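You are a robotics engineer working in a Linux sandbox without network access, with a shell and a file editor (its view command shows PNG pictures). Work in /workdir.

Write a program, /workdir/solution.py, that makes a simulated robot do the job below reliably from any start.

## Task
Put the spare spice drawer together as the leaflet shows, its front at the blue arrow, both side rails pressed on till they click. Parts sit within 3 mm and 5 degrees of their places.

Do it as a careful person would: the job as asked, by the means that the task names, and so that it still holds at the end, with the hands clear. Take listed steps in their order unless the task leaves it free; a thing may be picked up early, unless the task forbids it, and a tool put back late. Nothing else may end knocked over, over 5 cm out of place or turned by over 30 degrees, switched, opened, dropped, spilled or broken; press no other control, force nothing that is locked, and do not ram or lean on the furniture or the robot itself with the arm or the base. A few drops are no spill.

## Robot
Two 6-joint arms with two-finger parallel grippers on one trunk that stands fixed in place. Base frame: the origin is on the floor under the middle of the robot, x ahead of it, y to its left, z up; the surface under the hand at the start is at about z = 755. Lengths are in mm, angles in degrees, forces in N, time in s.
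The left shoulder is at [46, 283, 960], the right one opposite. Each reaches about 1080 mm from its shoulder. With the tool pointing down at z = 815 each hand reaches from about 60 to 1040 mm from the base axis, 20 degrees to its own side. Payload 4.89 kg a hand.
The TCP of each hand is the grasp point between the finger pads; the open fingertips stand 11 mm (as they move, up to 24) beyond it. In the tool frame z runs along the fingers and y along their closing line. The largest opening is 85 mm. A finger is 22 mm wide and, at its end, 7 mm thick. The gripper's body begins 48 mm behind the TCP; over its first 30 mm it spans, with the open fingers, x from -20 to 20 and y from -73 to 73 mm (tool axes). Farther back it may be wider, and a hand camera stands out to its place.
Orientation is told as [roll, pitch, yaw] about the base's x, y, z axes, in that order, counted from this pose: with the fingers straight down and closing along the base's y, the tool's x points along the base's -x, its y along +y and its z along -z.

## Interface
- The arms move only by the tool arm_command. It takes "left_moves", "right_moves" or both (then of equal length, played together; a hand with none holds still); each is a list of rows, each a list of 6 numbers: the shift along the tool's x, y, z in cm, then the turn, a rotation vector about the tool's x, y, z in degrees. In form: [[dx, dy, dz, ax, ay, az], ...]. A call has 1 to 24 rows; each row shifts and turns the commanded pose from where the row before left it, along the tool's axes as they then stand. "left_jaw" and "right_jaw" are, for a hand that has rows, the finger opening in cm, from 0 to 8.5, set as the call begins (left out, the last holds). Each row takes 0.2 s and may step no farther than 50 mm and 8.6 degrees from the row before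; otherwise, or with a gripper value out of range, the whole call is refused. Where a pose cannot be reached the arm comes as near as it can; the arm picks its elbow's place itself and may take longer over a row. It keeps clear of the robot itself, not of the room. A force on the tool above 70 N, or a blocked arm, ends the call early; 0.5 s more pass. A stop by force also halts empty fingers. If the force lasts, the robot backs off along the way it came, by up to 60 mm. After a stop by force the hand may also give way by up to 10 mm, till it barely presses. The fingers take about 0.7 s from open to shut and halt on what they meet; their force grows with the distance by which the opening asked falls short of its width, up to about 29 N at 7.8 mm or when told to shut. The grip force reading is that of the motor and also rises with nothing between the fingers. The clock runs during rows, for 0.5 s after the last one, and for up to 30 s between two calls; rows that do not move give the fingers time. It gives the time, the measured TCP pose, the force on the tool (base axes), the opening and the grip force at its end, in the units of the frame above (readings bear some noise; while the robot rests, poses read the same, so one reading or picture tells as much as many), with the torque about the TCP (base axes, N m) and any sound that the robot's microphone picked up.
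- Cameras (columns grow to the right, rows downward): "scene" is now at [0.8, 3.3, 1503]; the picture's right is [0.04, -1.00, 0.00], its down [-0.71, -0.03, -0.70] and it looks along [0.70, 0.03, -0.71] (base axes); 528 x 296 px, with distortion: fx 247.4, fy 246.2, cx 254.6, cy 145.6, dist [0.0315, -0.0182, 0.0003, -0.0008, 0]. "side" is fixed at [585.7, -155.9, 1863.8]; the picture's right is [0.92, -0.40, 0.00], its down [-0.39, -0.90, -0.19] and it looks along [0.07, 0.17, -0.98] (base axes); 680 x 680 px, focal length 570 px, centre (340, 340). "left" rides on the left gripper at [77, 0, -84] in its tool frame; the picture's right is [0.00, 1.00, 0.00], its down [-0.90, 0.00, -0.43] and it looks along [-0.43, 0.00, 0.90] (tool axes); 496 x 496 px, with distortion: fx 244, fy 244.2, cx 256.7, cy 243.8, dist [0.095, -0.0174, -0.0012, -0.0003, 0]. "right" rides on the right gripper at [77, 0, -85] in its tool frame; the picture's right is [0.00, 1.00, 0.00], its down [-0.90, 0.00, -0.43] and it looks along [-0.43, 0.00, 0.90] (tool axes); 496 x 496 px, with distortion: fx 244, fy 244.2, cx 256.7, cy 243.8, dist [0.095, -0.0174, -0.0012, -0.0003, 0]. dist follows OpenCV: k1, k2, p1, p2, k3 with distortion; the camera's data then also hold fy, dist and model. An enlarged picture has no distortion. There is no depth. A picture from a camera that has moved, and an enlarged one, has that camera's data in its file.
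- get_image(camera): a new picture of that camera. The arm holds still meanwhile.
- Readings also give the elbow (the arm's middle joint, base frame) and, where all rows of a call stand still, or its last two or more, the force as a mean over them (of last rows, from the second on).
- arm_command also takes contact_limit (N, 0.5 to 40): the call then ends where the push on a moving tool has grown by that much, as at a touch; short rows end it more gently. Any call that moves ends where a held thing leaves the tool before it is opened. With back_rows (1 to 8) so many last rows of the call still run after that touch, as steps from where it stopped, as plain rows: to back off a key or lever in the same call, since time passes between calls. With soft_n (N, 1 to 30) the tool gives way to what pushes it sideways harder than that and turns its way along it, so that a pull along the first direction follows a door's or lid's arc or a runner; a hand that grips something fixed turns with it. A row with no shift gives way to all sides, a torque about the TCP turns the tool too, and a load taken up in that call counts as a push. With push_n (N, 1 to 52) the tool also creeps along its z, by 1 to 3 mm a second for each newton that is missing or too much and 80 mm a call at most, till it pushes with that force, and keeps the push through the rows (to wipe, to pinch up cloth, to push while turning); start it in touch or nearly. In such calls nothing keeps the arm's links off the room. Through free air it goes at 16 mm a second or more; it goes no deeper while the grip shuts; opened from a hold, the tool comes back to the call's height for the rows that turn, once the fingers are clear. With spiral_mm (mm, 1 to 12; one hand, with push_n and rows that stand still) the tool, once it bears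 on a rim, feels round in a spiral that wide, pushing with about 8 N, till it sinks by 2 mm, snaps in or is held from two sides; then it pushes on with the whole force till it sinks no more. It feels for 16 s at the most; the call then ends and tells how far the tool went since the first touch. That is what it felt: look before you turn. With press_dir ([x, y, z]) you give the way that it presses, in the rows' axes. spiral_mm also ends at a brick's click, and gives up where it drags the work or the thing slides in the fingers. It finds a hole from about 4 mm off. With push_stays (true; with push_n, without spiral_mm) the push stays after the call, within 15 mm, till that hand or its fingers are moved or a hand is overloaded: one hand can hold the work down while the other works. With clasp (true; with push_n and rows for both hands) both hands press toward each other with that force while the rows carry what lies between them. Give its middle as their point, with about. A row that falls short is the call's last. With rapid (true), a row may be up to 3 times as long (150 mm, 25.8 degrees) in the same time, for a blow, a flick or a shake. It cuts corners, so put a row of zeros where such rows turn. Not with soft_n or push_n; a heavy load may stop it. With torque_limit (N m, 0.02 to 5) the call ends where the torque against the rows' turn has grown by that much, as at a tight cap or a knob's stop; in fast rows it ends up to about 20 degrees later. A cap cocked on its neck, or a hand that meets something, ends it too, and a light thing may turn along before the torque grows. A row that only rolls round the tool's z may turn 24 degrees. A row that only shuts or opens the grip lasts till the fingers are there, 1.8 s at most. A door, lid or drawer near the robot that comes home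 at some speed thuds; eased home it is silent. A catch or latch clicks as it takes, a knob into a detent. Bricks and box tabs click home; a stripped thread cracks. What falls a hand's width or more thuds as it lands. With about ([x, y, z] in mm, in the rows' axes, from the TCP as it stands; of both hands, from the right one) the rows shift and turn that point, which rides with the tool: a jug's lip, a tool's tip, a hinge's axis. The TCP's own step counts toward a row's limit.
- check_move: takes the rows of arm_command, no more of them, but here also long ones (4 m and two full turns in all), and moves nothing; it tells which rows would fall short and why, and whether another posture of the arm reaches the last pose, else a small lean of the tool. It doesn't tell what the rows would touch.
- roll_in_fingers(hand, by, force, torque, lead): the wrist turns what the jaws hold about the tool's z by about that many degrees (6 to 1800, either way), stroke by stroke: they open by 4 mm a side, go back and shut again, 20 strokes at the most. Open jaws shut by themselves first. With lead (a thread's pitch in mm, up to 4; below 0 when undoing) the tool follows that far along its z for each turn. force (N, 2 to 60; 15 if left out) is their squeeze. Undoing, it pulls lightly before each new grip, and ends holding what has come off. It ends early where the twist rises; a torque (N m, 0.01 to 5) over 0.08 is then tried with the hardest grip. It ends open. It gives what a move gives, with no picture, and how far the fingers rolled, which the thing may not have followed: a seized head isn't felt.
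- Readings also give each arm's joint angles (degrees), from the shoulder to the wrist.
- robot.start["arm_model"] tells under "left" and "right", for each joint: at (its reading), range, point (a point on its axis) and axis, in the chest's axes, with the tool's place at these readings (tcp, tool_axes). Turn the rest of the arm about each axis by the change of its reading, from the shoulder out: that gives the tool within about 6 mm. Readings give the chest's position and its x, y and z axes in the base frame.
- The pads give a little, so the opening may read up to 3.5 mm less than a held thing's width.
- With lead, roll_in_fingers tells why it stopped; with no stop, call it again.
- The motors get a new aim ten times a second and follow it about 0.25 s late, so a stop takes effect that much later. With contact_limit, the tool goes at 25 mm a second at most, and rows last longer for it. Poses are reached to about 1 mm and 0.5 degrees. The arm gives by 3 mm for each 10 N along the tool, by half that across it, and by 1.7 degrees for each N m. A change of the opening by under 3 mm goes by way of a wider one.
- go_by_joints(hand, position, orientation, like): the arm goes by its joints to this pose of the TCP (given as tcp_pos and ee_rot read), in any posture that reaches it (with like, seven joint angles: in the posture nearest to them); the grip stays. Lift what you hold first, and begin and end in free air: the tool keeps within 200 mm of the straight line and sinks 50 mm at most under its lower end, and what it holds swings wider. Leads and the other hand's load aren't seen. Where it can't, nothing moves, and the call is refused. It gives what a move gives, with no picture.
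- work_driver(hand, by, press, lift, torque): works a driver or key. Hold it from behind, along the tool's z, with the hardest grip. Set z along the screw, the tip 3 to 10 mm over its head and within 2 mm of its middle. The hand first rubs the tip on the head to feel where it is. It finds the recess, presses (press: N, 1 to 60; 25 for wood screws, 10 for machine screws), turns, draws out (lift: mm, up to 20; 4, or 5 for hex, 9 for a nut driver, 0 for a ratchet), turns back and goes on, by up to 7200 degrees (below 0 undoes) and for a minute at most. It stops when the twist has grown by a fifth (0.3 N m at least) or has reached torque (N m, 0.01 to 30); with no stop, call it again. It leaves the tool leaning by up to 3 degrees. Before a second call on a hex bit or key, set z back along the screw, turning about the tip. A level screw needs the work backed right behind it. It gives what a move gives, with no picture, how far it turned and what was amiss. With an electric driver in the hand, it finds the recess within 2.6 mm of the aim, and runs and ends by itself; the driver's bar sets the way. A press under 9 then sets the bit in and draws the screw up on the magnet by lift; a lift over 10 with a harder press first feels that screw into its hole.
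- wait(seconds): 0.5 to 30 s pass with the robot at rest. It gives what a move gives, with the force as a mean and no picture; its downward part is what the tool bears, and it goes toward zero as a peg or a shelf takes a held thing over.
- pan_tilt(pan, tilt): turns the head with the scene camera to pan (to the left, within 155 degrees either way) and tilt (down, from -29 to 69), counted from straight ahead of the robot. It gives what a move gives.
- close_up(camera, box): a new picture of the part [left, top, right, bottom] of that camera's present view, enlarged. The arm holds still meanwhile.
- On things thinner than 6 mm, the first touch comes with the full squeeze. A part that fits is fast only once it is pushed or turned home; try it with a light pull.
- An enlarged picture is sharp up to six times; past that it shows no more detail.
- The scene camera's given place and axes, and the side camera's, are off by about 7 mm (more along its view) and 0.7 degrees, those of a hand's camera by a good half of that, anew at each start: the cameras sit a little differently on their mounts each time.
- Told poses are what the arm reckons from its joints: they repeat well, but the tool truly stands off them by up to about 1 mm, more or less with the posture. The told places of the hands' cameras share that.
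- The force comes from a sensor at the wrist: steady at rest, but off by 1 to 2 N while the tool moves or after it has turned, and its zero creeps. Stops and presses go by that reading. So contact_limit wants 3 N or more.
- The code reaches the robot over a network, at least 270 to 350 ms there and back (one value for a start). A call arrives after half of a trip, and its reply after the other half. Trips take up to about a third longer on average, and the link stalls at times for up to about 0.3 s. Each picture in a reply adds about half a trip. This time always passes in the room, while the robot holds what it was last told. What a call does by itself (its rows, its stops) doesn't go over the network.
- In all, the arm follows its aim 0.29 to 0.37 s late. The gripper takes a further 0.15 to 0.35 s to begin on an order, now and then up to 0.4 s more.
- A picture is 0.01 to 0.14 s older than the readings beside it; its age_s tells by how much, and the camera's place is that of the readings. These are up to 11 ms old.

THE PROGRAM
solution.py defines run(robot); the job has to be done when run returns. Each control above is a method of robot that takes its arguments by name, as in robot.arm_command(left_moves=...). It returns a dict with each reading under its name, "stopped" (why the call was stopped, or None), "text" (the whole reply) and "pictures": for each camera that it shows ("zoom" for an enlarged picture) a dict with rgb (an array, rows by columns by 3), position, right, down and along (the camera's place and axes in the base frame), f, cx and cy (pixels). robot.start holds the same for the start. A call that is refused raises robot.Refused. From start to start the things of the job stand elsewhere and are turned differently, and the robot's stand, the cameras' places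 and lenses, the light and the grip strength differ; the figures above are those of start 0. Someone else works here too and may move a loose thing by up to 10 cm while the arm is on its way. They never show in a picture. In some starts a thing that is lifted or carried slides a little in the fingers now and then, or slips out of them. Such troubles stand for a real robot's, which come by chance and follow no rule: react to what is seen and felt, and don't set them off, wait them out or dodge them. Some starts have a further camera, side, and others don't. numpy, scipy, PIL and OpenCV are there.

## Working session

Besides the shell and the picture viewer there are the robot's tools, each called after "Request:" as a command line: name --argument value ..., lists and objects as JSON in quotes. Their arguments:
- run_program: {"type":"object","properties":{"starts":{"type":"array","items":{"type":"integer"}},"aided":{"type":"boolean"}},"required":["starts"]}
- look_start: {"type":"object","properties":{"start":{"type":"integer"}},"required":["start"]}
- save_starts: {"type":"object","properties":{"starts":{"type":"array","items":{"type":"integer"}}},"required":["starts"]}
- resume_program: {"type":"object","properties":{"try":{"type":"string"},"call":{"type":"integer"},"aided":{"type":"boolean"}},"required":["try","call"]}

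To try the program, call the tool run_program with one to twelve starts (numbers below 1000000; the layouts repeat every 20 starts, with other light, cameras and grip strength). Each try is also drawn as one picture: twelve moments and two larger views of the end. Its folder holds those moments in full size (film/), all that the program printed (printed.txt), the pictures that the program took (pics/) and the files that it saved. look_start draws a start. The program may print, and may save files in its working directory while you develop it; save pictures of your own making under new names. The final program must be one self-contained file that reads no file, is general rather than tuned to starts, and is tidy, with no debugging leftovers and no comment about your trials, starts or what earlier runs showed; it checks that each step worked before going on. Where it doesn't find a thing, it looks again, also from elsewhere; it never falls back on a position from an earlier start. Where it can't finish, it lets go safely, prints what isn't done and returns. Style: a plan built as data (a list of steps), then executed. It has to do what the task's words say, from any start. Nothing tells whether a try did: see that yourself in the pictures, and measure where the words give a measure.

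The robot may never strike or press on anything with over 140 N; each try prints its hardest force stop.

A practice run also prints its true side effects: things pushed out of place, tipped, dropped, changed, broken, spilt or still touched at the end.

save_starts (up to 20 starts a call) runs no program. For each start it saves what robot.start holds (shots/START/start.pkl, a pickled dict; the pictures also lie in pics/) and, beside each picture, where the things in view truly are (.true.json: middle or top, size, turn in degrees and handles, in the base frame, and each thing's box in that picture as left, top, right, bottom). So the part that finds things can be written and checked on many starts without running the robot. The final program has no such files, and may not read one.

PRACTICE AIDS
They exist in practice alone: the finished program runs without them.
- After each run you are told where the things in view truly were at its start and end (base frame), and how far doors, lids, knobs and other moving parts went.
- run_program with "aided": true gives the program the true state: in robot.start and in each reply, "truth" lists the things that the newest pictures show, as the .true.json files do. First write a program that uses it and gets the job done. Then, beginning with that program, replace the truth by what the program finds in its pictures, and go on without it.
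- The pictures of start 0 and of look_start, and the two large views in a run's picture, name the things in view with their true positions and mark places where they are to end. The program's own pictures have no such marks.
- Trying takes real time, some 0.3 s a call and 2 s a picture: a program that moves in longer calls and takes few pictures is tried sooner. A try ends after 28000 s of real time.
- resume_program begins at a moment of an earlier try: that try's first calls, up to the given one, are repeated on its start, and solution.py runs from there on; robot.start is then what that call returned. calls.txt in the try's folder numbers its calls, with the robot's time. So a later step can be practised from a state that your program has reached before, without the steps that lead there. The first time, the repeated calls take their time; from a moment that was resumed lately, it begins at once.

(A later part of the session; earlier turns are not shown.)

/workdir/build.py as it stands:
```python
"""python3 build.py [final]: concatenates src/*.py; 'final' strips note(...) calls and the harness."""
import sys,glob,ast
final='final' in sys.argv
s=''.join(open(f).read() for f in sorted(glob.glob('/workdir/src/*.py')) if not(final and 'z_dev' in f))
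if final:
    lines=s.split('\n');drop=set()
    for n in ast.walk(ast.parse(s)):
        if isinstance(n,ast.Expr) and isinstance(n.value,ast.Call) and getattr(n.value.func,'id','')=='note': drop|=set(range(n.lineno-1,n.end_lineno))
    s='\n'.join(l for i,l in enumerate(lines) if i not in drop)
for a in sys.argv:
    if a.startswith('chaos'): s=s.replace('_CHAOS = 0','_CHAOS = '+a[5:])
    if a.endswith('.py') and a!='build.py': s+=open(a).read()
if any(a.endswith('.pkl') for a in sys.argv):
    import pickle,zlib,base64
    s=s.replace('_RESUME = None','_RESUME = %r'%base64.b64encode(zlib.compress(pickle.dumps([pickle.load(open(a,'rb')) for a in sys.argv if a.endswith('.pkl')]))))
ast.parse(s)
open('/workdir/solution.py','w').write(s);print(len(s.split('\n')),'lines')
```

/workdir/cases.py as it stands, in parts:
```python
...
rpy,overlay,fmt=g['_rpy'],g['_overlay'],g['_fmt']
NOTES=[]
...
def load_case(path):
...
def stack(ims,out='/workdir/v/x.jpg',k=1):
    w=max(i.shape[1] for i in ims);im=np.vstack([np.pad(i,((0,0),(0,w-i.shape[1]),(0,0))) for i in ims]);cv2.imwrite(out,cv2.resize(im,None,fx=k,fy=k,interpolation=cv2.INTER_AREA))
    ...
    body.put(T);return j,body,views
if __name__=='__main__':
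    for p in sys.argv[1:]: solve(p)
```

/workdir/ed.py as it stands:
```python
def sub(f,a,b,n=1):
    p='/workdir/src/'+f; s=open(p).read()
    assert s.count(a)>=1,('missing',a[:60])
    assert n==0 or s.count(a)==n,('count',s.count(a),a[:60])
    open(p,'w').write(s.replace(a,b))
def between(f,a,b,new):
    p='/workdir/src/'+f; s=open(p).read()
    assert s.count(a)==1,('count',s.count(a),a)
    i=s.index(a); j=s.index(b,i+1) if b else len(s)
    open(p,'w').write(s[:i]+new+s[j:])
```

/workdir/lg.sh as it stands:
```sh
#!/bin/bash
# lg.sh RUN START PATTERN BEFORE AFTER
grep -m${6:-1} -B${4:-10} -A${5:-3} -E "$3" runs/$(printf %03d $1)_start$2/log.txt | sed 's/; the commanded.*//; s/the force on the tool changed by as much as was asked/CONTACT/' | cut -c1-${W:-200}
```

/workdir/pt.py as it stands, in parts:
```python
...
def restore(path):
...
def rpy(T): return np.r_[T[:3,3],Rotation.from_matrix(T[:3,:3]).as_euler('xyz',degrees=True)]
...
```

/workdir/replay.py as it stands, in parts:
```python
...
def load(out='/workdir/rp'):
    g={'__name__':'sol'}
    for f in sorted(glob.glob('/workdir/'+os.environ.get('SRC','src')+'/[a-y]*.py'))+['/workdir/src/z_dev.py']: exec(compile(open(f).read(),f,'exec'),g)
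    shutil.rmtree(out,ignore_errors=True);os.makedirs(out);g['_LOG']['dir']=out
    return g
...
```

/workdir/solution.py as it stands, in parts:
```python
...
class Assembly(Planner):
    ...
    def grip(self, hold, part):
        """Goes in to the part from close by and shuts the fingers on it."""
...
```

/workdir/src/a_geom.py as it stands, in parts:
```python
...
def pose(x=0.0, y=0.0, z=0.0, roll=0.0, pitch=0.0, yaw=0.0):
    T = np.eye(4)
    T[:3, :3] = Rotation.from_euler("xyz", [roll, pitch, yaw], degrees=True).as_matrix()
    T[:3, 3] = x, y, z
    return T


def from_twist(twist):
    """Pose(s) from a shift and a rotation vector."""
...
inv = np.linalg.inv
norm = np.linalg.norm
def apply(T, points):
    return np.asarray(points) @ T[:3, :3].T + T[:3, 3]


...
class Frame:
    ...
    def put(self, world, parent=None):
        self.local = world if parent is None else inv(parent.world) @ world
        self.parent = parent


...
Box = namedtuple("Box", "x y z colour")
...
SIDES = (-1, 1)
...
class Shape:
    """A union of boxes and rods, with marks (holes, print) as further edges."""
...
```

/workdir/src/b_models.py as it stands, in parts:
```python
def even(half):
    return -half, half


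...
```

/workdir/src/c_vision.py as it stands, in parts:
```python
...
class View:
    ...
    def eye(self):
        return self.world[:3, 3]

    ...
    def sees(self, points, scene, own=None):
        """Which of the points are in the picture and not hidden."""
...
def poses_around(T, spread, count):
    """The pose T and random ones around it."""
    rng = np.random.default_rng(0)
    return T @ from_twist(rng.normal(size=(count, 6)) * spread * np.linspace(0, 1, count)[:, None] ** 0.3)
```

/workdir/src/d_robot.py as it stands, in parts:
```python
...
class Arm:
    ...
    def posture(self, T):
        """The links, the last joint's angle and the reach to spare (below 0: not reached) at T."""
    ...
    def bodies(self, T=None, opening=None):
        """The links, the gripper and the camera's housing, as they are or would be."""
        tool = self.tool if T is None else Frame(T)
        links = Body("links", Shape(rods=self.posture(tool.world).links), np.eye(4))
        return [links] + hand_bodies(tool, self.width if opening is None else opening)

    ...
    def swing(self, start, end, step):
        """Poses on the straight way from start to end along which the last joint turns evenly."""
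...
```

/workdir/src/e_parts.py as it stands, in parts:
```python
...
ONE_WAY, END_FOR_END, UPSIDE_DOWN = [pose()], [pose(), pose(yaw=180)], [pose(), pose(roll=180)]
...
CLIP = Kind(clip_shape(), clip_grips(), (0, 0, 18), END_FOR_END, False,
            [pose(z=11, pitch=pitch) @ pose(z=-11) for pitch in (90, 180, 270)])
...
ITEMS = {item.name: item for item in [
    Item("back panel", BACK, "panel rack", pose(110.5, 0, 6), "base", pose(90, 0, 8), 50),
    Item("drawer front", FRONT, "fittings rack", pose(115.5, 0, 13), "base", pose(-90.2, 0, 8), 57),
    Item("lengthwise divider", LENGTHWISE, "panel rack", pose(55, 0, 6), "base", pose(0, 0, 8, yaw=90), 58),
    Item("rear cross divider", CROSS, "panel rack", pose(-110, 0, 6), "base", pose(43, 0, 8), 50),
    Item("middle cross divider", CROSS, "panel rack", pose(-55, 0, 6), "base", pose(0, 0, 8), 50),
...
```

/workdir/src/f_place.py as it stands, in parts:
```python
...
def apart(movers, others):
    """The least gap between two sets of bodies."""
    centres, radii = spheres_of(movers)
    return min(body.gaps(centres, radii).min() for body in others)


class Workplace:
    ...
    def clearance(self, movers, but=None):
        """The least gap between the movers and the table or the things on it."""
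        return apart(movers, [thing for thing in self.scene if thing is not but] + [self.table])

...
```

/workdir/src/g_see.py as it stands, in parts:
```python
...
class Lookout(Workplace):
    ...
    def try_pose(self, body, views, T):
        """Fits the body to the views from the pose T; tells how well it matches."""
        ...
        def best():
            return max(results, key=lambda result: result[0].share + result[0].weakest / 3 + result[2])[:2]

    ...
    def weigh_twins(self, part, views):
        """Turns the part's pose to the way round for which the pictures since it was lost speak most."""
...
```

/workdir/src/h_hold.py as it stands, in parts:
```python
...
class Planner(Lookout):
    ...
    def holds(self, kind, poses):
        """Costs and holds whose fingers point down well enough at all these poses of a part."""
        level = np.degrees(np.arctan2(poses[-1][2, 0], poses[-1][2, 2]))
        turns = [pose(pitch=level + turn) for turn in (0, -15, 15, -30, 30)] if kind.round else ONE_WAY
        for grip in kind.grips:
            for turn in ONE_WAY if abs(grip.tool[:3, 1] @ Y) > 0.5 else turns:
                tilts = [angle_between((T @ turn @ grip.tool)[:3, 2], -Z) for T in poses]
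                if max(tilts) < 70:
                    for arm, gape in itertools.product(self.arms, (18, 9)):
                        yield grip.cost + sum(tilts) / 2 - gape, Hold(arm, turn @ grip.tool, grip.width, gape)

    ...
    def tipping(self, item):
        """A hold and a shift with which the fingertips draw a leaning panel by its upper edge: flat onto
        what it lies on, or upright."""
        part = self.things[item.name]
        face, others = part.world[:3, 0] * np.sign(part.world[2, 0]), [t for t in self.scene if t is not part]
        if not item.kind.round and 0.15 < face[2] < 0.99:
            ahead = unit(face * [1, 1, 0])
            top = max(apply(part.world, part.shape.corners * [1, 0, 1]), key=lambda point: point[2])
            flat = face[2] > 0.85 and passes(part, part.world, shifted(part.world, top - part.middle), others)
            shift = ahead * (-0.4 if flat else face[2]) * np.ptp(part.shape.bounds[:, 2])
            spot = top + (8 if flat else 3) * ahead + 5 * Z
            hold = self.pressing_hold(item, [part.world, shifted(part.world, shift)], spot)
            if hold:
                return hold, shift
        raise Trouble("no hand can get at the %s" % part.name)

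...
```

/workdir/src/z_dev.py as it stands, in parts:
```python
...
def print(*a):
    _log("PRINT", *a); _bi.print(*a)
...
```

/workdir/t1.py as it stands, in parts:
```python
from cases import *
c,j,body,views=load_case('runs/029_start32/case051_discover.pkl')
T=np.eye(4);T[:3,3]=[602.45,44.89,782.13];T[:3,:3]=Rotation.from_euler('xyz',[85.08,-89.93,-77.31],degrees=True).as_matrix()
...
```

View /workdir/v/x.jpg

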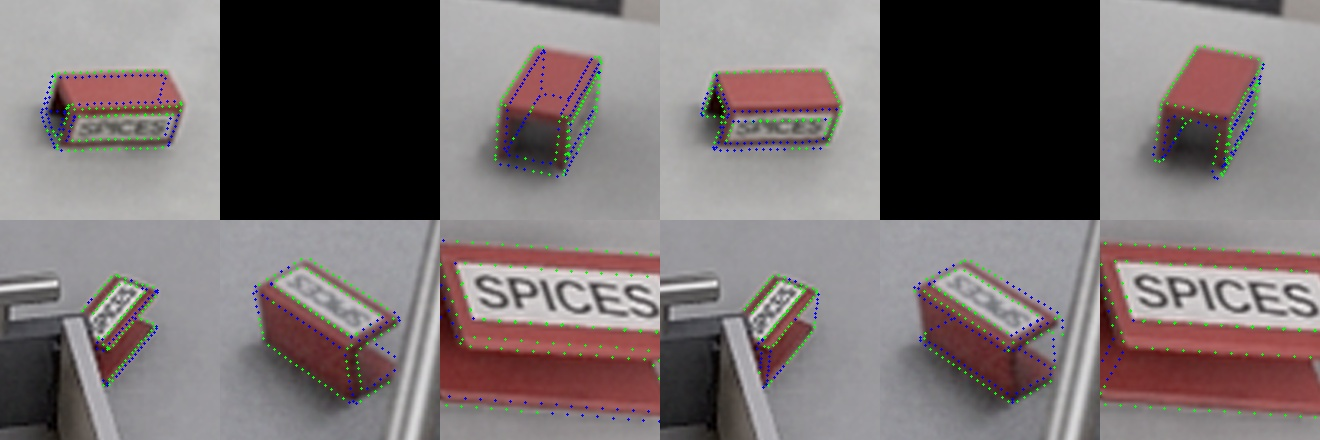

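```bash
cd /workdir; cat > t3.py <<'E'
from cases import *
from multiprocessing import Pool
C=[('033_start53/case238',[883,-495,755,0,0,-2]),('013_start25/case183',[884.5,28,766.5,180,-90,66]),('029_start47/case217',[507,-13,776,180,0,-68]),('029_start38/case029',[575,-150,755,0,0,-39]),
('029_start37/case177',[627,-149,755,0,0,165]),('025_start129/case170',[677,-179,755,0,0,-98]),('013_start29/case183',[551,-142,776,180,0,91]),('013_start27/case175',[522,-8,755,0,0,48])]
def shape(lo,hi,w):
    legs=[Box((8.5*s,11.5*s),even(23),(0,18),"red") for s in SIDES]
    labels=[Box((11.5*s,11.7*s),even(w),(lo,hi),"label") for s in SIDES]
    return Shape([Box(even(11.5),even(23),(18,22),"red")]+labels+legs)
V=[(4,16.5,20),(4,17,20),(4,18,20),(4.5,17.5,20),(5,17,20),(5,18,20),(5.5,18,20),(3.5,16.5,20),(4,17,19.5),(4,17,20.5)]
def one(a):
    p,x=a;c,j,body,views=load_case('runs/'+p+'_discover.pkl')
    T=np.eye(4);T[:3,3]=x[:3];T[:3,:3]=Rotation.from_euler('xyz',x[3:],degrees=True).as_matrix()
    out=[]
    for v in V:
        body.shape=shape(*v);body.put(T)
        out.append(max(j.try_pose(body,views,G).evidence for G in poses_around(T,np.array([1,1,1,1,1,1.]),4)))
    return np.round(out).astype(int)
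if __name__=='__main__':
    print(V)
    with Pool(2) as pool:
        R=pool.map(one,C)
    print(np.array(R));print(np.sum(R,0))
E
time python3 t3.py
```

```text
[(4, 16.5, 20), (4, 17, 20), (4, 18, 20), (4.5, 17.5, 20), (5, 17, 20), (5, 18, 20), (5.5, 18, 20), (3.5, 16.5, 20), (4, 17, 19.5), (4, 17, 20.5)]
[[ 31  33  30  30  33  32  36  32  33  31]
 [117 113  97  98 111 131 140 100  99 114]
 [174 172 155 160 163 154 155 170 162 164]
 [128 135 136 134 131 144 139 123 123 139]
 [111 116 129 116 115 132 133 107 116 117]
 [ 63  55  57  52  57  57  59  66  52  58]
 [235 228 233 226 229 231 218 234 224 205]
 [128 126 132 126 124 129 131 130 121 128]]
[ 987  978  969  942  963 1010 1011  962  930  956]
real	0m30.483s
user	0m53.225s
sys	0m0.291s
```

```bash
cd /workdir; cat > t4.py <<'E'
from t3 import *
plain=Shape([Box(even(11.5),even(23),(18,22),"red")]+[Box((8.5*s,11.5*s),even(23),(0,18),"red") for s in SIDES])
tiles=[]
for p,x in C:
    c,j,body,views=load_case('runs/'+p+'_discover.pkl')
    T=np.eye(4);T[:3,3]=x[:3];T[:3,:3]=Rotation.from_euler('xyz',x[3:],degrees=True).as_matrix()
    res={}
    for nm,sh in (('plain',plain),('5-17',shape(5,17,20)),('old',shape(4,16.5,20))):
        body.shape=sh;body.put(T)
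        r=[]
        for turn in ONE_WAY+CLIP.twins[1:2]:
            r.append(max(((j.try_pose(body,views,G).evidence,body.world) for G in poses_around(T@turn,np.ones(6),4)),key=lambda a:a[0]))
        res[nm]=r
    print(p,{k:(round(r[0][0]),round(r[1][0])) for k,r in res.items()})
    W=res['plain'][0][1];best=None
    for v in views:
        for s in SIDES:
            e=apply(inv(W),v.eye);q=s*e[0]/norm(e)*v.f/norm(e)
            if v.sees(apply(W,np.array([[13*s,0,11.]])),[t for t in j.scene if t is not body])[0] and (best is None or q>best[0]): best=q,v,s
    q,v,s=best
    yy,zz=np.meshgrid(np.arange(-27,27,1/6),np.arange(26,-4,-1/6));P=apply(inv(v.world)@W,np.c_[0*yy.ravel()+11.5*s,s*yy.ravel(),zz.ravel()])
    u=(v.centre+v.f*P[:,:2]/P[:,2:]).reshape(*yy.shape,2).astype(np.float32)
    im=cv2.remap((255*(v.rgb/255)**.7).astype(np.uint8),u[...,0],u[...,1],cv2.INTER_CUBIC)[...,::-1].copy()
    for z in (0,5,17,22): im[int((26-z)*6),::6]=(0,255,0)
    for y in (-23,-20,20,23): im[::6,int((y+27)*6)]=(0,255,0)
    tiles.append(im)
stack([np.hstack(tiles[:4]),np.hstack(tiles[4:])])
E
time python3 t4.py
```

```text
033_start53/case238 {'plain': (39, 22), '5-17': (33, 28), 'old': (31, 23)}
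013_start25/case183 {'plain': (56, 54), '5-17': (111, 103), 'old': (117, 107)}
029_start47/case217 {'plain': (175, 103), '5-17': (163, 103), 'old': (174, 92)}
029_start38/case029 {'plain': (109, 68), '5-17': (131, 94), 'old': (128, 87)}
029_start37/case177 {'plain': (112, 60), '5-17': (115, 68), 'old': (111, 67)}
025_start129/case170 {'plain': (69, 32), '5-17': (57, 19), 'old': (63, 9)}
013_start29/case183 {'plain': (190, 102), '5-17': (229, 145), 'old': (235, 137)}
013_start27/case175 {'plain': (114, 62), '5-17': (124, 63), 'old': (128, 63)}
real	0m23.602s
user	0m23.458s
sys	0m0.137s
```

View /workdir/v/x.jpg

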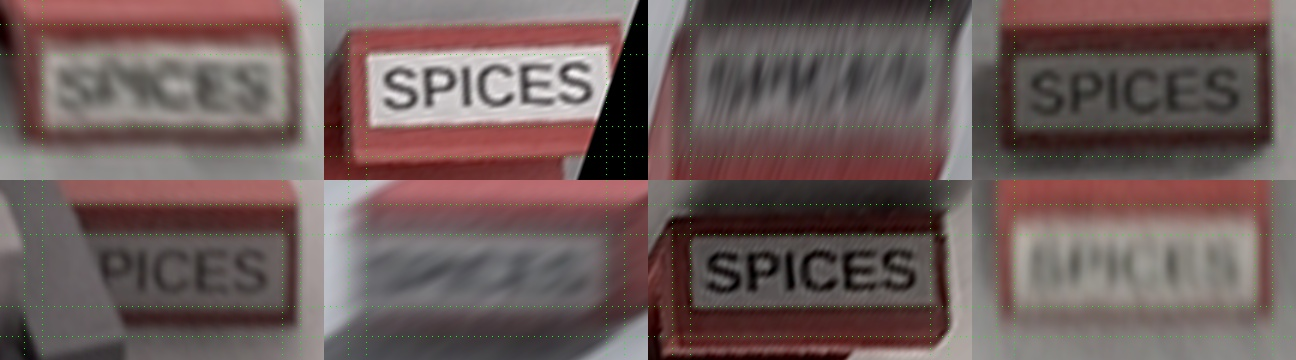

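```bash
cd /workdir; cat > t5.py <<'E'
from cases import *
from multiprocessing import Pool
def one(p):
    c,j,body,views=load_case(p)
    if c.get('result') is not None: body.put(c['result'])
    elif '53' not in p: return
    j.doubts[body]=[(0,t) for t in ONE_WAY+ITEMS[body.name].kind.twins];NOTES.clear();t=time.time()
    j.weigh_twins(body,views)
    return p[5:-9]+' '+body.name[:8]+' '+fmt(NOTES[-1][2][0])+' %.0fs'%(time.time()-t)
if __name__=='__main__':
    ps=[p for p in sorted(glob.glob('runs/0[123]*/case*hand.pkl')+glob.glob('rp/*/case*hand.pkl'))]
    ps=[p for p in ps if any(k in pickle.load(open(p,'rb'))['body'] for k in sys.argv[1:])]
    print(len(ps),flush=True)
    with Pool(2) as pool:
        for r in pool.imap(one,ps[::-1][:45]):
            if r: print(r,flush=True)
E
time timeout 400 python3 t5.py clip back
```

```text
36
033_start53/case324 label cl [0.00 -0.06 -3.59 -4.81] 0s
033_start53/case323 label cl [0.00 -7.81 -18.38 -14.86] 0s
033_start53/case310 label cl [-117.48 -177.62 0.00 -206.43] 1s
033_start53/case306 label cl [-91.84 -83.03 0.00 -96.33] 1s
033_start45/case214 label cl [0.00 -274.36 -205.72 -315.72] 1s
029_start42/case047 back pan [0.00 -204.06 -49.49 -168.25] 1s
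029_start38/case038 back pan [0.00 -118.72 -74.25 -119.87] 1s
029_start37/case029 back pan [0.00 -76.94 -9.11 -77.09] 1s
029_start34/case049 back pan [-71.63 0.00 -83.25 -15.41] 1s
029_start34/case047 back pan [-51.68 -10.91 -54.49 0.00] 0s
029_start34/case042 back pan [-81.94 0.00 -86.28 -31.26] 1s
029_start33/case042 back pan [-91.81 -90.88 -90.82 0.00] 1s
029_start31/case043 back pan [0.00 -136.69 -152.62 -151.09] 1s
025_start125/case029 back pan [0.00 -98.76 -19.95 -101.33] 1s
022_start101/case023 back pan [0.00 -140.88 -31.53 -152.10] 1s
013_start30/case032 back pan [0.00 -84.17 -60.21 -82.25] 1s
013_start26/case033 back pan [0.00 -86.33 -76.46 -88.75] 1s
013_start22/case047 back pan [0.00 -100.79 -54.51 -95.71] 1s
3_start30/case032 back pan [0.00 -84.17 -60.21 -82.25] 1s
3_start27/case187 label cl [0.00 -98.84 -53.74 -85.28] 1s
3_start27/case183 label cl [0.00 -131.15 -175.55 -109.43] 1s
3_start27/case180 label cl [0.00 -136.01 -168.14 -161.99] 1s
3_start27/case039 back pan [0.00 -54.53 -12.60 -54.84] 1s
3_start27/case035 back pan [0.00 -90.78 -27.01 -80.66] 1s
3_start27/case032 back pan [0.00 -94.65 -24.19 -80.63] 1s
3_start27/case029 back pan [0.00 -85.38 -12.70 -66.50] 1s
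3_start25/case197 label cl [0.00 -117.35 -23.86 -96.34] 1s
3_start25/case193 label cl [0.00 -179.77 -124.48 -175.98] 1s
3_start25/case190 label cl [0.00 -130.22 -153.94 -122.87] 1s
3_start25/case189 label cl [0.00 -294.64 -108.13 -214.69] 1s
3_start25/case036 back pan [0.00 -70.29 -26.48 -81.83] 1s
3_start25/case032 back pan [0.00 -76.27 -26.04 -61.72] 1s
3_start25/case029 back pan [0.00 -76.83 -14.41 -65.03] 1s
real	0m19.925s
user	0m30.140s
sys	0m0.758s
```

```bash
cd /workdir; W=190 ./lg.sh 33 43 "no clear way" 7 0 2 | sed 's/ F \[[^]]*\]//'
```

```text
#184 4203s relay bar handle right [13.31 -38.00 14.25 102.13 -102.13 -40.26] [0.11 38.00 8.50 -126.90 -126.90 0.84] [530.99 221.72 878.72 -22.88 -13.21 -118.29]
  c350 t895 L n24  [449.0, 519.8, 1059.5] [-0.2, 0.0, 0.0] w 85.10
  c351 t896 L n1  [449.2, 519.6, 1059.5] [-0.2, 0.0, 0.0] w 85.10
  c352 t902 R n24  [534.4, 112.2, 894.2] [13.9, -8.9, 2.6] w 11.90
      truth bar handle [573.0, 100.0, 892.0] -177.00 30
  c353 t905 R n9  [495.5, 234.2, 896.2] [21.0, 0.2, -30.0] w 11.90
      truth bar handle [521.0, 204.0, 886.0] 150.00 21
PRINT While trying to fit the bar handle: the left arm finds no clear way
  c354 t916 R n3  [495.4, 234.2, 896.3] [21.0, 0.1, -30.0] w 11.90
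#185 4332s settle base [569.20 22.58 755.06 0.08 -0.01 7.26] True M(0.81 0.55)
  c357 t922 L n14 {'jaw': 8.5} [415.5, 329.3, 1133.1] [0.1, -32.9, -49.9] w 85.10
#186 4383s settle bar handle [-35.96 -1.14 19.18 179.24 42.73 -89.65] True M(0.75 0.42) M(0.75 0.42) M(0.75 0.42) M(0.72 0.42) M(0.59 0.09) M(0.76 0.42) M(0.71 0.42) M(0.72 0.42) M(0.75 0.42
#187 4384s doubt [0.00]
#188 4954s relay bar handle right [12.34 -36.15 14.24 103.17 -102.01 -40.94] [0.11 38.00 8.50 -126.90 -126.90 0.84] [529.90 221.85 879.16 -22.75 -12.93 -117.49]
  c359 t956 L n14  [450.3, 519.3, 1060.1] [0.1, -0.1, 0.0] w 85.10
PRINT While trying to fit the bar handle: the left arm finds no clear way
```

```bash
cd /workdir; ls runs/033_start43/state* | tr '\n' ' '; cat > t6.py <<'E'
from pt import *
for path,gv,tk,Tv in (('runs/033_start43/state353.pkl',[13.31,-38,14.25,102.13,-102.13,-40.26],[0.11,38,8.5,-126.9,-126.9,0.84],[530.99,221.72,878.72,-22.88,-13.21,-118.29]),):
    s,name=restore(path);T=from_twist(np.array(Tv));L,R=s.arms
    goal=T@from_twist(np.array(tk))@pose(z=-55)
    print(rpy(L.aim).round(),rpy(R.aim).round(),rpy(goal).round(),L.posture(goal)[1:],L.posture(L.aim)[1:])
    for back in (0,40,80,120):
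        G=goal@pose(z=-back);print(back,L.posture(G)[1:],[[round(apart([a],[b])) for b in R.bodies()] for a in L.bodies(G,30)],round(s.clearance(L.bodies(G,30))))
    for G in L.swing(L.aim,goal@pose(z=-80),45)[::3]: print(rpy(G).round(),round(L.posture(G).spare),round(apart(L.bodies(G,30),R.bodies())),round(s.clearance(L.bodies(G,30))))
E
python3 t6.py
```

```text
runs/033_start43/state126.pkl runs/033_start43/state279.pkl runs/033_start43/state326.pkl runs/033_start43/state353.pkl runs/033_start43/state368.pkl [ 450.  520. 1060. -180.   -0. -180.] [495. 234. 897. 159.  -0. 150.] [575. 223. 938. 159.   0. -30.] (np.float64(-146.94164873074826), np.float64(92.23340507700698)) (np.float64(33.88229810279164), np.float64(191.6069127206132))
0 (np.float64(-146.94164873074826), np.float64(92.23340507700698)) [[67, 62, 151], [60, 29, 97], [71, 82, 172]] 34
40 (np.float64(-145.64836365375083), np.float64(97.40654538499666)) [[66, 100, 191], [56, 38, 103], [81, 97, 188]] 71
80 (np.float64(-144.38736612268855), np.float64(102.45053550924581)) [[67, 139, 231], [60, 50, 111], [91, 116, 210]] 111
120 (np.float64(-143.15885025220246), np.float64(107.36459899119018)) [[64, 175, 240], [60, 60, 125], [103, 138, 237]] 151
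[ 455.  510. 1058. -179.   -0. -175.] 194 78 258
[ 469.  482. 1053. -178.   -2. -161.] 203 92 235
[ 484.  454. 1048. -178.   -5. -146.] 212 64 213
[ 498.  426. 1044. -179.   -7. -131.] 223 74 193
[ 512.  398. 1039.  179.   -9. -116.] 234 82 179
[ 527.  370. 1034.  176.  -11. -100.] 246 66 161
[ 541.  341. 1029.  172.  -11.  -83.] 239 60 146
[ 556.  313. 1024.  167.  -10.  -67.] 231 38 134
[ 570.  285. 1019.  163.   -7.  -51.] 201 29 124
[ 585.  257. 1014.  160.   -2.  -35.] 127 41 114
```

```bash
cd /workdir; cat > e.py <<'E'
from ed import *
sub('h_hold.py','''        """A hold and a shift with which the fingertips draw a leaning panel by its upper edge: flat onto
        what it lies on, or upright."""
''','''        """A hold and a shift with which the fingertips draw a leaning panel flat or upright by its upper edge."""
''')
sub('h_hold.py','''            for turn in ONE_WAY if abs(grip.tool[:3, 1] @ Y) > 0.5 else turns:
''','''            across_bar = abs(grip.tool[:3, 1] @ Y) < 0.5
            for turn in turns if across_bar else ONE_WAY:
''')
E
python3 e.py; python3 build.py final; python3 lint.py; awk 'length>120' solution.py | wc -l; diff old/final_026.py solution.py | grep -c '^[<>]'; grep -n -i -E "note\(|truth|debug|pickle|open\(|trial|chaos" solution.py; head -30 solution.py; rm -rf old/src_034; cp -r src old/src_034; cp solution.py old/final_034.py; python3 -c "import solution"
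```

```text
2073 lines
unused local let_go self
unused local withdraw name
0
97
"""Assembles the spice drawer: back, front, dividers, side rails, handle and label clip.

Every part has a small solid model.  The models are matched to the edges in the pictures of the
head and hand cameras, first to find the parts and then to line each held part up with its seat.
Lengths are in mm, angles in degrees, poses are 4x4 matrices in the robot's base frame.
"""
import itertools
import re
from collections import namedtuple
from contextlib import suppress
from functools import cached_property, lru_cache

import cv2
import numpy as np
from scipy.linalg import eigvalsh
from scipy.spatial import cKDTree
from scipy.spatial.transform import Rotation

# ---------------------------------------------------------------------------------- poses


def pose(x=0.0, y=0.0, z=0.0, roll=0.0, pitch=0.0, yaw=0.0):
    T = np.eye(4)
    T[:3, :3] = Rotation.from_euler("xyz", [roll, pitch, yaw], degrees=True).as_matrix()
    T[:3, 3] = x, y, z
    return T


def from_twist(twist):
    """Pose(s) from a shift and a rotation vector."""
```

```bash
cd /workdir; cmp solution.py old/final_034.py && echo "final build in place"; ls runs | tail -3
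```

```text
final build in place
033_start54
033_start57
033_start59
```

Request:
run_program --starts '[144,147,148,149,150,151,153,154,155,156,157,159]' --aided false

```text
start 144: the program ran to its end; ended at 780 s after 327 calls; force stops 0; side effects: none; picture: runs/034_start144/film.png
truly, at the start (base frame, mm): drawer base middle [719.0, -9.0, 784.0], turned -72.0 degrees; back panel middle [797.0, 279.0, 790.0], turned -88.0 degrees; drawer front middle [801.0, -337.0, 806.0], turned -84.0 degrees; lengthwise divider middle [744.0, 277.0, 784.0], turned -88.0 degrees; cross divider middle [689.0, 275.0, 784.0], turned -88.0 degrees; cross divider middle [634.0, 273.0, 784.0], turned -88.0 degrees; cross divider middle [579.0, 270.0, 784.0], turned -88.0 degrees; bar handle middle [711.0, -347.0, 793.0], turned -84.0 degrees; label clip middle [600.0, -204.0, 766.0], turned 39.0 degrees; side rail middle [582.0, -362.0, 780.0], turned 6.0 degrees; side rail middle [632.0, -371.0, 789.0], turned -8.0 degrees; fittings rack middle [697.0, -349.0, 778.0], turned -84.0 degrees; panel rack middle [689.0, 275.0, 762.0], turned -88.0 degrees; leaflet middle [964.0, 193.0, 888.0], turned -91.0 degrees
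truly, at the end (base frame, mm): drawer base middle [719.0, -9.0, 784.0], turned -72.0 degrees; back panel middle [802.0, 18.0, 792.0], turned -72.0 degrees; drawer front middle [624.0, -40.0, 801.0], turned -72.0 degrees; lengthwise divider middle [719.0, -9.0, 786.0], turned 18.0 degrees; cross divider middle [677.0, -22.0, 786.0], turned -72.0 degrees; cross divider middle [719.0, -10.0, 786.0], turned -72.0 degrees; cross divider middle [759.0, 3.0, 786.0], turned -72.0 degrees; bar handle middle [599.0, -48.0, 827.0], turned -72.0 degrees; label clip middle [614.0, -43.0, 836.0], turned 108.0 degrees; side rail middle [687.0, 90.0, 822.0], turned 108.0 degrees; side rail middle [751.0, -108.0, 822.0], turned 108.0 degrees; fittings rack middle [697.0, -349.0, 778.0], turned -84.0 degrees
The drawer is put together.

start 147: the program ran to its end; ended at 820 s after 340 calls; force stops 0; side effects: none; picture: runs/034_start147/film.png
truly, at the start (base frame, mm): drawer base middle [682.0, -9.0, 784.0], turned -175.0 degrees; back panel middle [758.0, 365.0, 790.0], turned -106.0 degrees; drawer front middle [846.0, -320.0, 806.0], turned -105.0 degrees; lengthwise divider middle [708.0, 379.0, 784.0], turned -106.0 degrees; cross divider middle [655.0, 394.0, 784.0], turned -106.0 degrees; cross divider middle [602.0, 409.0, 784.0], turned -106.0 degrees; cross divider middle [549.0, 424.0, 784.0], turned -106.0 degrees; bar handle middle [758.0, -296.0, 793.0], turned -105.0 degrees; label clip middle [518.0, -64.0, 766.0], turned 135.0 degrees; side rail middle [634.0, -262.0, 780.0], turned -15.0 degrees; side rail middle [682.0, -275.0, 780.0], turned -15.0 degrees; panel rack middle [655.0, 394.0, 762.0], turned -106.0 degrees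; fittings rack middle [745.0, -292.0, 778.0], turned -105.0 degrees; leaflet middle [922.0, 256.0, 888.0], turned -91.0 degrees
truly, at the end (base frame, mm): drawer base middle [679.0, -9.0, 784.0], turned -175.0 degrees; back panel middle [686.0, -97.0, 792.0], turned -175.0 degrees; drawer front middle [669.0, 89.0, 801.0], turned -175.0 degrees; lengthwise divider middle [678.0, -9.0, 786.0], turned -85.0 degrees; cross divider middle [675.0, 33.0, 786.0], turned -175.0 degrees; cross divider middle [678.0, -9.0, 786.0], turned -175.0 degrees; cross divider middle [683.0, -52.0, 786.0], turned -175.0 degrees; bar handle middle [667.0, 116.0, 827.0], turned -175.0 degrees; label clip middle [668.0, 100.0, 836.0], turned -175.0 degrees; side rail middle [782.0, 0.0, 822.0], turned 5.0 degrees; side rail middle [575.0, -19.0, 822.0], turned 5.0 degrees; panel rack middle [654.0, 394.0, 762.0], turned -106.0 degrees
The drawer is put together.

start 148: the program ran to its end; ended at 806 s after 313 calls; force stops 0; side effects: none; picture: runs/034_start148/film.png
truly, at the start (base frame, mm): drawer base middle [747.0, 59.0, 784.0], turned -177.0 degrees; back panel middle [838.0, 343.0, 790.0], turned -94.0 degrees; drawer front middle [921.0, -283.0, 806.0], turned -81.0 degrees; lengthwise divider middle [786.0, 347.0, 784.0], turned -94.0 degrees; cross divider middle [731.0, 350.0, 784.0], turned -94.0 degrees; cross divider middle [676.0, 353.0, 784.0], turned -94.0 degrees; cross divider middle [621.0, 357.0, 784.0], turned -94.0 degrees; bar handle middle [831.0, -297.0, 793.0], turned -81.0 degrees; label clip middle [973.0, -50.0, 766.0], turned 60.0 degrees; side rail middle [704.0, -316.0, 780.0], turned 9.0 degrees; side rail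 middle [753.0, -309.0, 780.0], turned 9.0 degrees; panel rack middle [731.0, 350.0, 762.0], turned -94.0 degrees
truly, at the end (base frame, mm): drawer base middle [746.0, 59.0, 784.0], turned -177.0 degrees; back panel middle [751.0, -28.0, 792.0], turned -177.0 degrees; drawer front middle [740.0, 158.0, 801.0], turned -177.0 degrees; lengthwise divider middle [746.0, 59.0, 786.0], turned -87.0 degrees; cross divider middle [744.0, 102.0, 786.0], turned -177.0 degrees; cross divider middle [747.0, 59.0, 786.0], turned -177.0 degrees; cross divider middle [748.0, 16.0, 786.0], turned -177.0 degrees; bar handle middle [738.0, 184.0, 827.0], turned -177.0 degrees; label clip middle [739.0, 168.0, 836.0], turned 3.0 degrees; side rail middle [850.0, 65.0, 822.0], turned 3.0 degrees; side rail middle [643.0, 53.0, 822.0], turned 3.0 degrees; panel rack middle [731.0, 350.0, 762.0], turned -94.0 degrees
The drawer is put together.

start 149: the program ran to its end; ended at 814 s after 325 calls; force stops 0; side effects: none; picture: runs/034_start149/film.png
truly, at the start (base frame, mm): drawer base middle [722.0, 10.0, 784.0], turned 96.0 degrees; back panel middle [802.0, 306.0, 790.0], turned -109.0 degrees; drawer front middle [815.0, -310.0, 806.0], turned -93.0 degrees; lengthwise divider middle [753.0, 322.0, 784.0], turned -109.0 degrees; cross divider middle [700.0, 340.0, 784.0], turned -109.0 degrees; cross divider middle [648.0, 358.0, 784.0], turned -109.0 degrees; cross divider middle [596.0, 375.0, 784.0], turned -109.0 degrees; bar handle middle [724.0, -306.0, 793.0], turned -93.0 degrees; label clip middle [582.0, -167.0, 766.0], turned 172.0 degrees; side rail middle [596.0, -299.0, 780.0], turned -3.0 degrees; side rail middle [664.0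, -317.0, 787.0], turned -13.0 degrees; fittings rack middle [710.0, -305.0, 778.0], turned -93.0 degrees; panel rack middle [700.0, 340.0, 762.0], turned -109.0 degrees
truly, at the end (base frame, mm): drawer base middle [722.0, 10.0, 784.0], turned 96.0 degrees; back panel middle [635.0, 0.0, 792.0], turned 96.0 degrees; drawer front middle [821.0, 21.0, 801.0], turned 96.0 degrees; lengthwise divider middle [722.0, 10.0, 786.0], turned -173.0 degrees; cross divider middle [765.0, 15.0, 786.0], turned -84.0 degrees; cross divider middle [722.0, 10.0, 786.0], turned -84.0 degrees; cross divider middle [679.0, 5.0, 786.0], turned -84.0 degrees; bar handle middle [847.0, 24.0, 827.0], turned 96.0 degrees; label clip middle [831.0, 23.0, 836.0], turned -84.0 degrees; side rail middle [734.0, -93.0, 822.0], turned -83.0 degrees; side rail middle [710.0, 113.0, 822.0], turned -84.0 degrees; panel rack middle [701.0, 340.0, 762.0], turned -109.0 degrees; fittings rack middle [711.0, -305.0, 778.0], turned -93.0 degrees
The drawer is put together.

start 150: the program ran to its end; ended at 831 s after 367 calls; force stops 0; side effects: none; picture: runs/034_start150/film.png
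truly, at the start (base frame, mm): drawer base middle [635.0, 52.0, 784.0], turned -96.0 degrees; back panel middle [806.0, 347.0, 790.0], turned -78.0 degrees; drawer front middle [800.0, -182.0, 806.0], turned -86.0 degrees; lengthwise divider middle [755.0, 337.0, 784.0], turned -78.0 degrees; cross divider middle [701.0, 325.0, 784.0], turned -78.0 degrees; cross divider middle [647.0, 314.0, 784.0], turned -78.0 degrees; cross divider middle [593.0, 303.0, 784.0], turned -78.0 degrees; bar handle middle [710.0, -188.0, 793.0], turned -86.0 degrees; label clip middle [916.0, -70.0, 766.0], turned 58.0 degrees; side rail middle [581.0, -196.0, 780.0], turned 4.0 degrees; side rail middle [631.0, -193.0, 780.0], turned 4.0 degrees; fittings rack middle [696.0, -189.0, 778.0], turned -86.0 degrees; panel rack middle [701.0, 325.0, 762.0], turned -78.0 degrees
truly, at the end (base frame, mm): drawer base middle [635.0, 52.0, 784.0], turned -96.0 degrees; back panel middle [722.0, 43.0, 792.0], turned -96.0 degrees; drawer front middle [536.0, 63.0, 801.0], turned -96.0 degrees; lengthwise divider middle [635.0, 52.0, 786.0], turned -6.0 degrees; cross divider middle [592.0, 56.0, 786.0], turned -96.0 degrees; cross divider middle [635.0, 52.0, 786.0], turned -96.0 degrees; cross divider middle [678.0, 47.0, 786.0], turned -96.0 degrees; bar handle middle [510.0, 66.0, 827.0], turned -96.0 degrees; label clip middle [526.0, 64.0, 836.0], turned 83.0 degrees; side rail middle [646.0, 155.0, 822.0], turned -96.0 degrees; side rail middle [624.0, -51.0, 822.0], turned -96.0 degrees; panel rack middle [701.0, 325.0, 762.0], turned -78.0 degrees
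The drawer is put together.

start 151: the program ran to its end; ended at 816 s after 328 calls; force stops 0; side effects: none; picture: runs/034_start151/film.png
truly, at the start (base frame, mm): drawer base middle [642.0, 89.0, 784.0], turned 8.0 degrees; back panel middle [761.0, 398.0, 790.0], turned -88.0 degrees; drawer front middle [836.0, -247.0, 806.0], turned -115.0 degrees; lengthwise divider middle [709.0, 396.0, 784.0], turned -88.0 degrees; cross divider middle [654.0, 394.0, 784.0], turned -88.0 degrees; cross divider middle [599.0, 393.0, 784.0], turned -88.0 degrees; cross divider middle [544.0, 391.0, 784.0], turned -88.0 degrees; bar handle middle [754.0, -208.0, 793.0], turned -115.0 degrees; label clip middle [843.0, 9.0, 766.0], turned -41.0 degrees; side rail middle [637.0, -153.0, 780.0], turned -25.0 degrees; side rail middle [682.0, -175.0, 780.0], turned -25.0 degrees; panel rack middle [654.0, 394.0, 762.0], turned -88.0 degrees; fittings rack middle [741.0, -202.0, 778.0], turned -115.0 degrees; leaflet middle [919.0, 295.0, 888.0], turned -93.0 degrees
truly, at the end (base frame, mm): drawer base middle [642.0, 89.0, 784.0], turned 8.0 degrees; back panel middle [630.0, 176.0, 792.0], turned 8.0 degrees; drawer front middle [656.0, -9.0, 801.0], turned 8.0 degrees; lengthwise divider middle [642.0, 89.0, 786.0], turned -82.0 degrees; cross divider middle [648.0, 46.0, 786.0], turned -172.0 degrees; cross divider middle [642.0, 89.0, 786.0], turned 8.0 degrees; cross divider middle [636.0, 131.0, 786.0], turned 8.0 degrees; bar handle middle [660.0, -35.0, 827.0], turned 8.0 degrees; label clip middle [658.0, -20.0, 836.0], turned 8.0 degrees; side rail middle [539.0, 74.0, 822.0], turned 8.0 degrees; side rail middle [745.0, 104.0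, 822.0], turned 8.0 degrees; panel rack middle [654.0, 394.0, 762.0], turned -88.0 degrees
The drawer is put together.

start 153: the program ran to its end; ended at 815 s after 345 calls; force stops 0; side effects: none; picture: runs/034_start153/film.png
truly, at the start (base frame, mm): drawer base middle [712.0, -13.0, 784.0], turned 21.0 degrees; back panel middle [806.0, 257.0, 790.0], turned -108.0 degrees; drawer front middle [788.0, -320.0, 806.0], turned -91.0 degrees; lengthwise divider middle [756.0, 273.0, 784.0], turned -108.0 degrees; cross divider middle [704.0, 290.0, 784.0], turned -108.0 degrees; cross divider middle [651.0, 307.0, 784.0], turned -108.0 degrees; cross divider middle [599.0, 325.0, 784.0], turned -108.0 degrees; bar handle middle [697.0, -318.0, 793.0], turned -91.0 degrees; label clip middle [904.0, -313.0, 766.0], turned -8.0 degrees; side rail middle [568.0, -315.0, 780.0], turned -1.0 degrees; side rail middle [618.0, -316.0, 780.0], turned -1.0 degrees; fittings rack middle [683.0, -318.0, 778.0], turned -91.0 degrees; panel rack middle [704.0, 290.0, 762.0], turned -108.0 degrees; leaflet middle [972.0, 224.0, 888.0], turned -91.0 degrees
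truly, at the end (base frame, mm): drawer base middle [712.0, -13.0, 784.0], turned 21.0 degrees; back panel middle [681.0, 68.0, 792.0], turned 21.0 degrees; drawer front middle [747.0, -106.0, 801.0], turned 21.0 degrees; lengthwise divider middle [712.0, -13.0, 786.0], turned -69.0 degrees; cross divider middle [727.0, -54.0, 786.0], turned -159.0 degrees; cross divider middle [712.0, -13.0, 786.0], turned -159.0 degrees; cross divider middle [696.0, 26.0, 786.0], turned -159.0 degrees; bar handle middle [756.0, -131.0, 827.0], turned 21.0 degrees; label clip middle [751.0, -116.0, 836.0], turned 21.0 degrees; side rail middle [615.0, -50.0, 822.0], turned 21.0 degrees; side rail middle [809.0, 24.0, 822.0], turned 21.0 degrees; fittings rack middle [683.0, -318.0, 778.0], turned -91.0 degrees
The drawer is put together.

start 154: the program ran to its end; ended at 801 s after 338 calls; force stops 0; side effects: none; picture: runs/034_start154/film.png
truly, at the start (base frame, mm): drawer base middle [721.0, 21.0, 784.0], turned -107.0 degrees; back panel middle [827.0, 350.0, 790.0], turned -83.0 degrees; drawer front middle [908.0, -267.0, 806.0], turned -92.0 degrees; lengthwise divider middle [775.0, 344.0, 784.0], turned -83.0 degrees; cross divider middle [721.0, 338.0, 784.0], turned -83.0 degrees; cross divider middle [666.0, 332.0, 784.0], turned -83.0 degrees; cross divider middle [611.0, 326.0, 784.0], turned -83.0 degrees; bar handle middle [817.0, -265.0, 793.0], turned -92.0 degrees; label clip middle [573.0, -198.0, 766.0], turned 132.0 degrees; side rail middle [688.0, -261.0, 780.0], turned -2.0 degrees; side rail middle [738.0, -263.0, 780.0], turned -2.0 degrees; panel rack middle [721.0, 338.0, 762.0], turned -83.0 degrees; fittings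 rack middle [803.0, -264.0, 778.0], turned -92.0 degrees
truly, at the end (base frame, mm): drawer base middle [721.0, 22.0, 784.0], turned -107.0 degrees; back panel middle [804.0, -5.0, 792.0], turned -107.0 degrees; drawer front middle [626.0, 51.0, 801.0], turned -107.0 degrees; lengthwise divider middle [721.0, 22.0, 786.0], turned -17.0 degrees; cross divider middle [680.0, 34.0, 786.0], turned -107.0 degrees; cross divider middle [721.0, 22.0, 786.0], turned -108.0 degrees; cross divider middle [762.0, 9.0, 786.0], turned -107.0 degrees; bar handle middle [601.0, 59.0, 827.0], turned -107.0 degrees; label clip middle [616.0, 54.0, 836.0], turned -107.0 degrees; side rail middle [752.0, 121.0, 822.0], turned -107.0 degrees; side rail middle [690.0, -78.0, 822.0], turned 73.0 degrees; panel rack middle [721.0, 338.0, 762.0], turned -84.0 degrees
While trying to fit the front cross divider: the part has left the left hand
The drawer is put together.

start 155: the program ran to its end; ended at 711 s after 316 calls; force stops 0; side effects: none; picture: runs/034_start155/film.png
truly, at the start (base frame, mm): drawer base middle [697.0, 7.0, 784.0], turned -96.0 degrees; back panel middle [764.0, 269.0, 790.0], turned -88.0 degrees; drawer front middle [872.0, -310.0, 806.0], turned -99.0 degrees; lengthwise divider middle [711.0, 268.0, 784.0], turned -88.0 degrees; cross divider middle [656.0, 266.0, 784.0], turned -88.0 degrees; cross divider middle [601.0, 265.0, 784.0], turned -88.0 degrees; cross divider middle [546.0, 263.0, 784.0], turned -88.0 degrees; bar handle middle [782.0, -296.0, 793.0], turned -99.0 degrees; label clip middle [559.0, -158.0, 766.0], turned 170.0 degrees; side rail middle [654.0, -276.0, 780.0], turned -9.0 degrees;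 side rail middle [704.0, -284.0, 780.0], turned -9.0 degrees; panel rack middle [656.0, 266.0, 762.0], turned -88.0 degrees; fittings rack middle [768.0, -294.0, 778.0], turned -99.0 degrees; leaflet middle [926.0, 230.0, 888.0], turned -89.0 degrees
truly, at the end (base frame, mm): drawer base middle [697.0, 7.0, 784.0], turned -96.0 degrees; back panel middle [784.0, -2.0, 792.0], turned -96.0 degrees; drawer front middle [598.0, 18.0, 801.0], turned -96.0 degrees; lengthwise divider middle [697.0, 7.0, 786.0], turned -6.0 degrees; cross divider middle [654.0, 11.0, 786.0], turned -96.0 degrees; cross divider middle [697.0, 7.0, 786.0], turned -96.0 degrees; cross divider middle [739.0, 3.0, 786.0], turned -96.0 degrees; bar handle middle [572.0, 21.0, 827.0], turned -96.0 degrees; label clip middle [588.0, 19.0, 836.0], turned -96.0 degrees; side rail middle [708.0, 111.0, 822.0], turned -96.0 degrees; side rail middle [685.0, -96.0, 822.0], turned 84.0 degrees; panel rack middle [657.0, 266.0, 762.0], turned -88.0 degrees
The drawer is put together.

start 156: the program ran to its end; ended at 982 s after 373 calls; force stops 0; side effects: none; picture: runs/034_start156/film.png
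truly, at the start (base frame, mm): drawer base middle [678.0, 44.0, 784.0], turned 79.0 degrees; back panel middle [800.0, 306.0, 790.0], turned -98.0 degrees; drawer front middle [790.0, -282.0, 806.0], turned -90.0 degrees; lengthwise divider middle [748.0, 313.0, 784.0], turned -98.0 degrees; cross divider middle [694.0, 321.0, 784.0], turned -98.0 degrees; cross divider middle [639.0, 329.0, 784.0], turned -98.0 degrees; cross divider middle [585.0, 336.0, 784.0], turned -98.0 degrees; bar handle middle [699.0, -282.0, 793.0], turned -90.0 degrees; label clip middle [943.0, -273.0, 766.0], turned 65.0 degrees; side rail middle [570.0, -281.0, 780.0], turned 0.0 degrees; side rail middle [620.0, -282.0, 780.0], turned 0.0 degrees; panel rack middle [694.0, 321.0, 762.0], turned -98.0 degrees; fittings rack middle [685.0, -282.0, 778.0], turned -90.0 degrees; leaflet middle [959.0, 184.0, 888.0], turned -88.0 degrees
truly, at the end (base frame, mm): drawer base middle [678.0, 44.0, 784.0], turned 79.0 degrees; back panel middle [592.0, 60.0, 792.0], turned 80.0 degrees; drawer front middle [775.0, 26.0, 801.0], turned 79.0 degrees; lengthwise divider middle [678.0, 44.0, 786.0], turned 170.0 degrees; cross divider middle [720.0, 36.0, 786.0], turned -100.0 degrees; cross divider middle [678.0, 44.0, 786.0], turned -101.0 degrees; cross divider middle [635.0, 51.0, 786.0], turned -100.0 degrees; bar handle middle [801.0, 21.0, 827.0], turned 79.0 degrees; label clip middle [786.0, 24.0, 836.0], turned 80.0 degrees; side rail middle [659.0, -58.0, 822.0], turned -101.0 degrees; side rail middle [697.0, 146.0, 822.0], turned -101.0 degrees; panel rack middle [694.0, 321.0, 762.0], turned -98.0 degrees; fittings rack middle [687.0, -282.0, 778.0], turned -90.0 degrees
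While trying to fit the right side rail: the part has left the right hand
The drawer is put together.

start 157: the program ran to its end; ended at 837 s after 356 calls; force stops 0; side effects: none; picture: runs/034_start157/film.png
truly, at the start (base frame, mm): drawer base middle [676.0, -8.0, 784.0], turned 85.0 degrees; back panel middle [756.0, 249.0, 790.0], turned -90.0 degrees; drawer front middle [850.0, -319.0, 806.0], turned -74.0 degrees; lengthwise divider middle [704.0, 248.0, 784.0], turned -90.0 degrees; cross divider middle [649.0, 248.0, 784.0], turned -90.0 degrees; cross divider middle [594.0, 247.0, 784.0], turned -90.0 degrees; cross divider middle [539.0, 247.0, 784.0], turned -90.0 degrees; bar handle middle [763.0, -344.0, 793.0], turned -74.0 degrees; label clip middle [653.0, -183.0, 766.0], turned 38.0 degrees; side rail middle [639.0, -381.0, 780.0], turned 16.0 degrees; side rail middle [687.0, -367.0, 780.0], turned 16.0 degrees; fittings rack middle [750.0, -348.0, 778.0], turned -74.0 degrees; panel rack middle [649.0, 248.0, 762.0], turned -90.0 degrees; leaflet middle [915.0, 67.0, 888.0], turned -86.0 degrees
truly, at the end (base frame, mm): drawer base middle [676.0, -8.0, 784.0], turned 85.0 degrees; back panel middle [588.0, -1.0, 792.0], turned 85.0 degrees; drawer front middle [774.0, -17.0, 801.0], turned 85.0 degrees; lengthwise divider middle [675.0, -8.0, 786.0], turned -5.0 degrees; cross divider middle [718.0, -12.0, 786.0], turned -95.0 degrees; cross divider middle [675.0, -8.0, 786.0], turned -95.0 degrees; cross divider middle [632.0, -4.0, 786.0], turned -95.0 degrees; bar handle middle [801.0, -19.0, 827.0], turned 85.0 degrees; label clip middle [785.0, -17.0, 836.0], turned 85.0 degrees; side rail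 middle [666.0, -111.0, 822.0], turned 85.0 degrees; side rail middle [685.0, 96.0, 822.0], turned 85.0 degrees; panel rack middle [649.0, 248.0, 762.0], turned -90.0 degrees; fittings rack middle [750.0, -348.0, 778.0], turned -74.0 degrees
While trying to fit the label clip: the part has left the right hand
The drawer is put together.

start 159: the program ran to its end; ended at 774 s after 329 calls; force stops 0; side effects: none; picture: runs/034_start159/film.png
truly, at the start (base frame, mm): drawer base middle [563.0, 57.0, 784.0], turned -172.0 degrees; back panel middle [658.0, 403.0, 790.0], turned -81.0 degrees; drawer front middle [667.0, -255.0, 806.0], turned -86.0 degrees; lengthwise divider middle [606.0, 395.0, 784.0], turned -81.0 degrees; cross divider middle [552.0, 386.0, 784.0], turned -81.0 degrees; cross divider middle [497.0, 377.0, 784.0], turned -81.0 degrees; cross divider middle [443.0, 368.0, 784.0], turned -81.0 degrees; bar handle middle [576.0, -261.0, 793.0], turned -86.0 degrees; label clip middle [575.0, -124.0, 766.0], turned -21.0 degrees; side rail middle [447.0, -270.0, 780.0], turned 4.0 degrees; side rail middle [497.0, -266.0, 780.0], turned 4.0 degrees; panel rack middle [552.0, 386.0, 762.0], turned -81.0 degrees; leaflet middle [820.0, 255.0, 888.0], turned -91.0 degrees; fittings rack middle [562.0, -262.0, 778.0], turned -86.0 degrees
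truly, at the end (base frame, mm): drawer base middle [563.0, 56.0, 784.0], turned -172.0 degrees; back panel middle [575.0, -30.0, 792.0], turned -172.0 degrees; drawer front middle [549.0, 154.0, 801.0], turned -172.0 degrees; lengthwise divider middle [563.0, 56.0, 786.0], turned -82.0 degrees; cross divider middle [557.0, 98.0, 786.0], turned -172.0 degrees; cross divider middle [564.0, 56.0, 786.0], turned -172.0 degrees; cross divider middle [570.0, 13.0, 786.0], turned 8.0 degrees; bar handle middle [546.0, 181.0, 827.0], turned -172.0 degrees; label clip middle [548.0, 165.0, 836.0], turned 8.0 degrees; side rail middle [666.0, 71.0, 822.0], turned 8.0 degrees; side rail middle [460.0, 41.0, 822.0], turned 8.0 degrees; panel rack middle [550.0, 385.0, 762.0], turned -81.0 degrees; fittings rack middle [563.0, -262.0, 778.0], turned -86.0 degrees
The drawer is put together.
```

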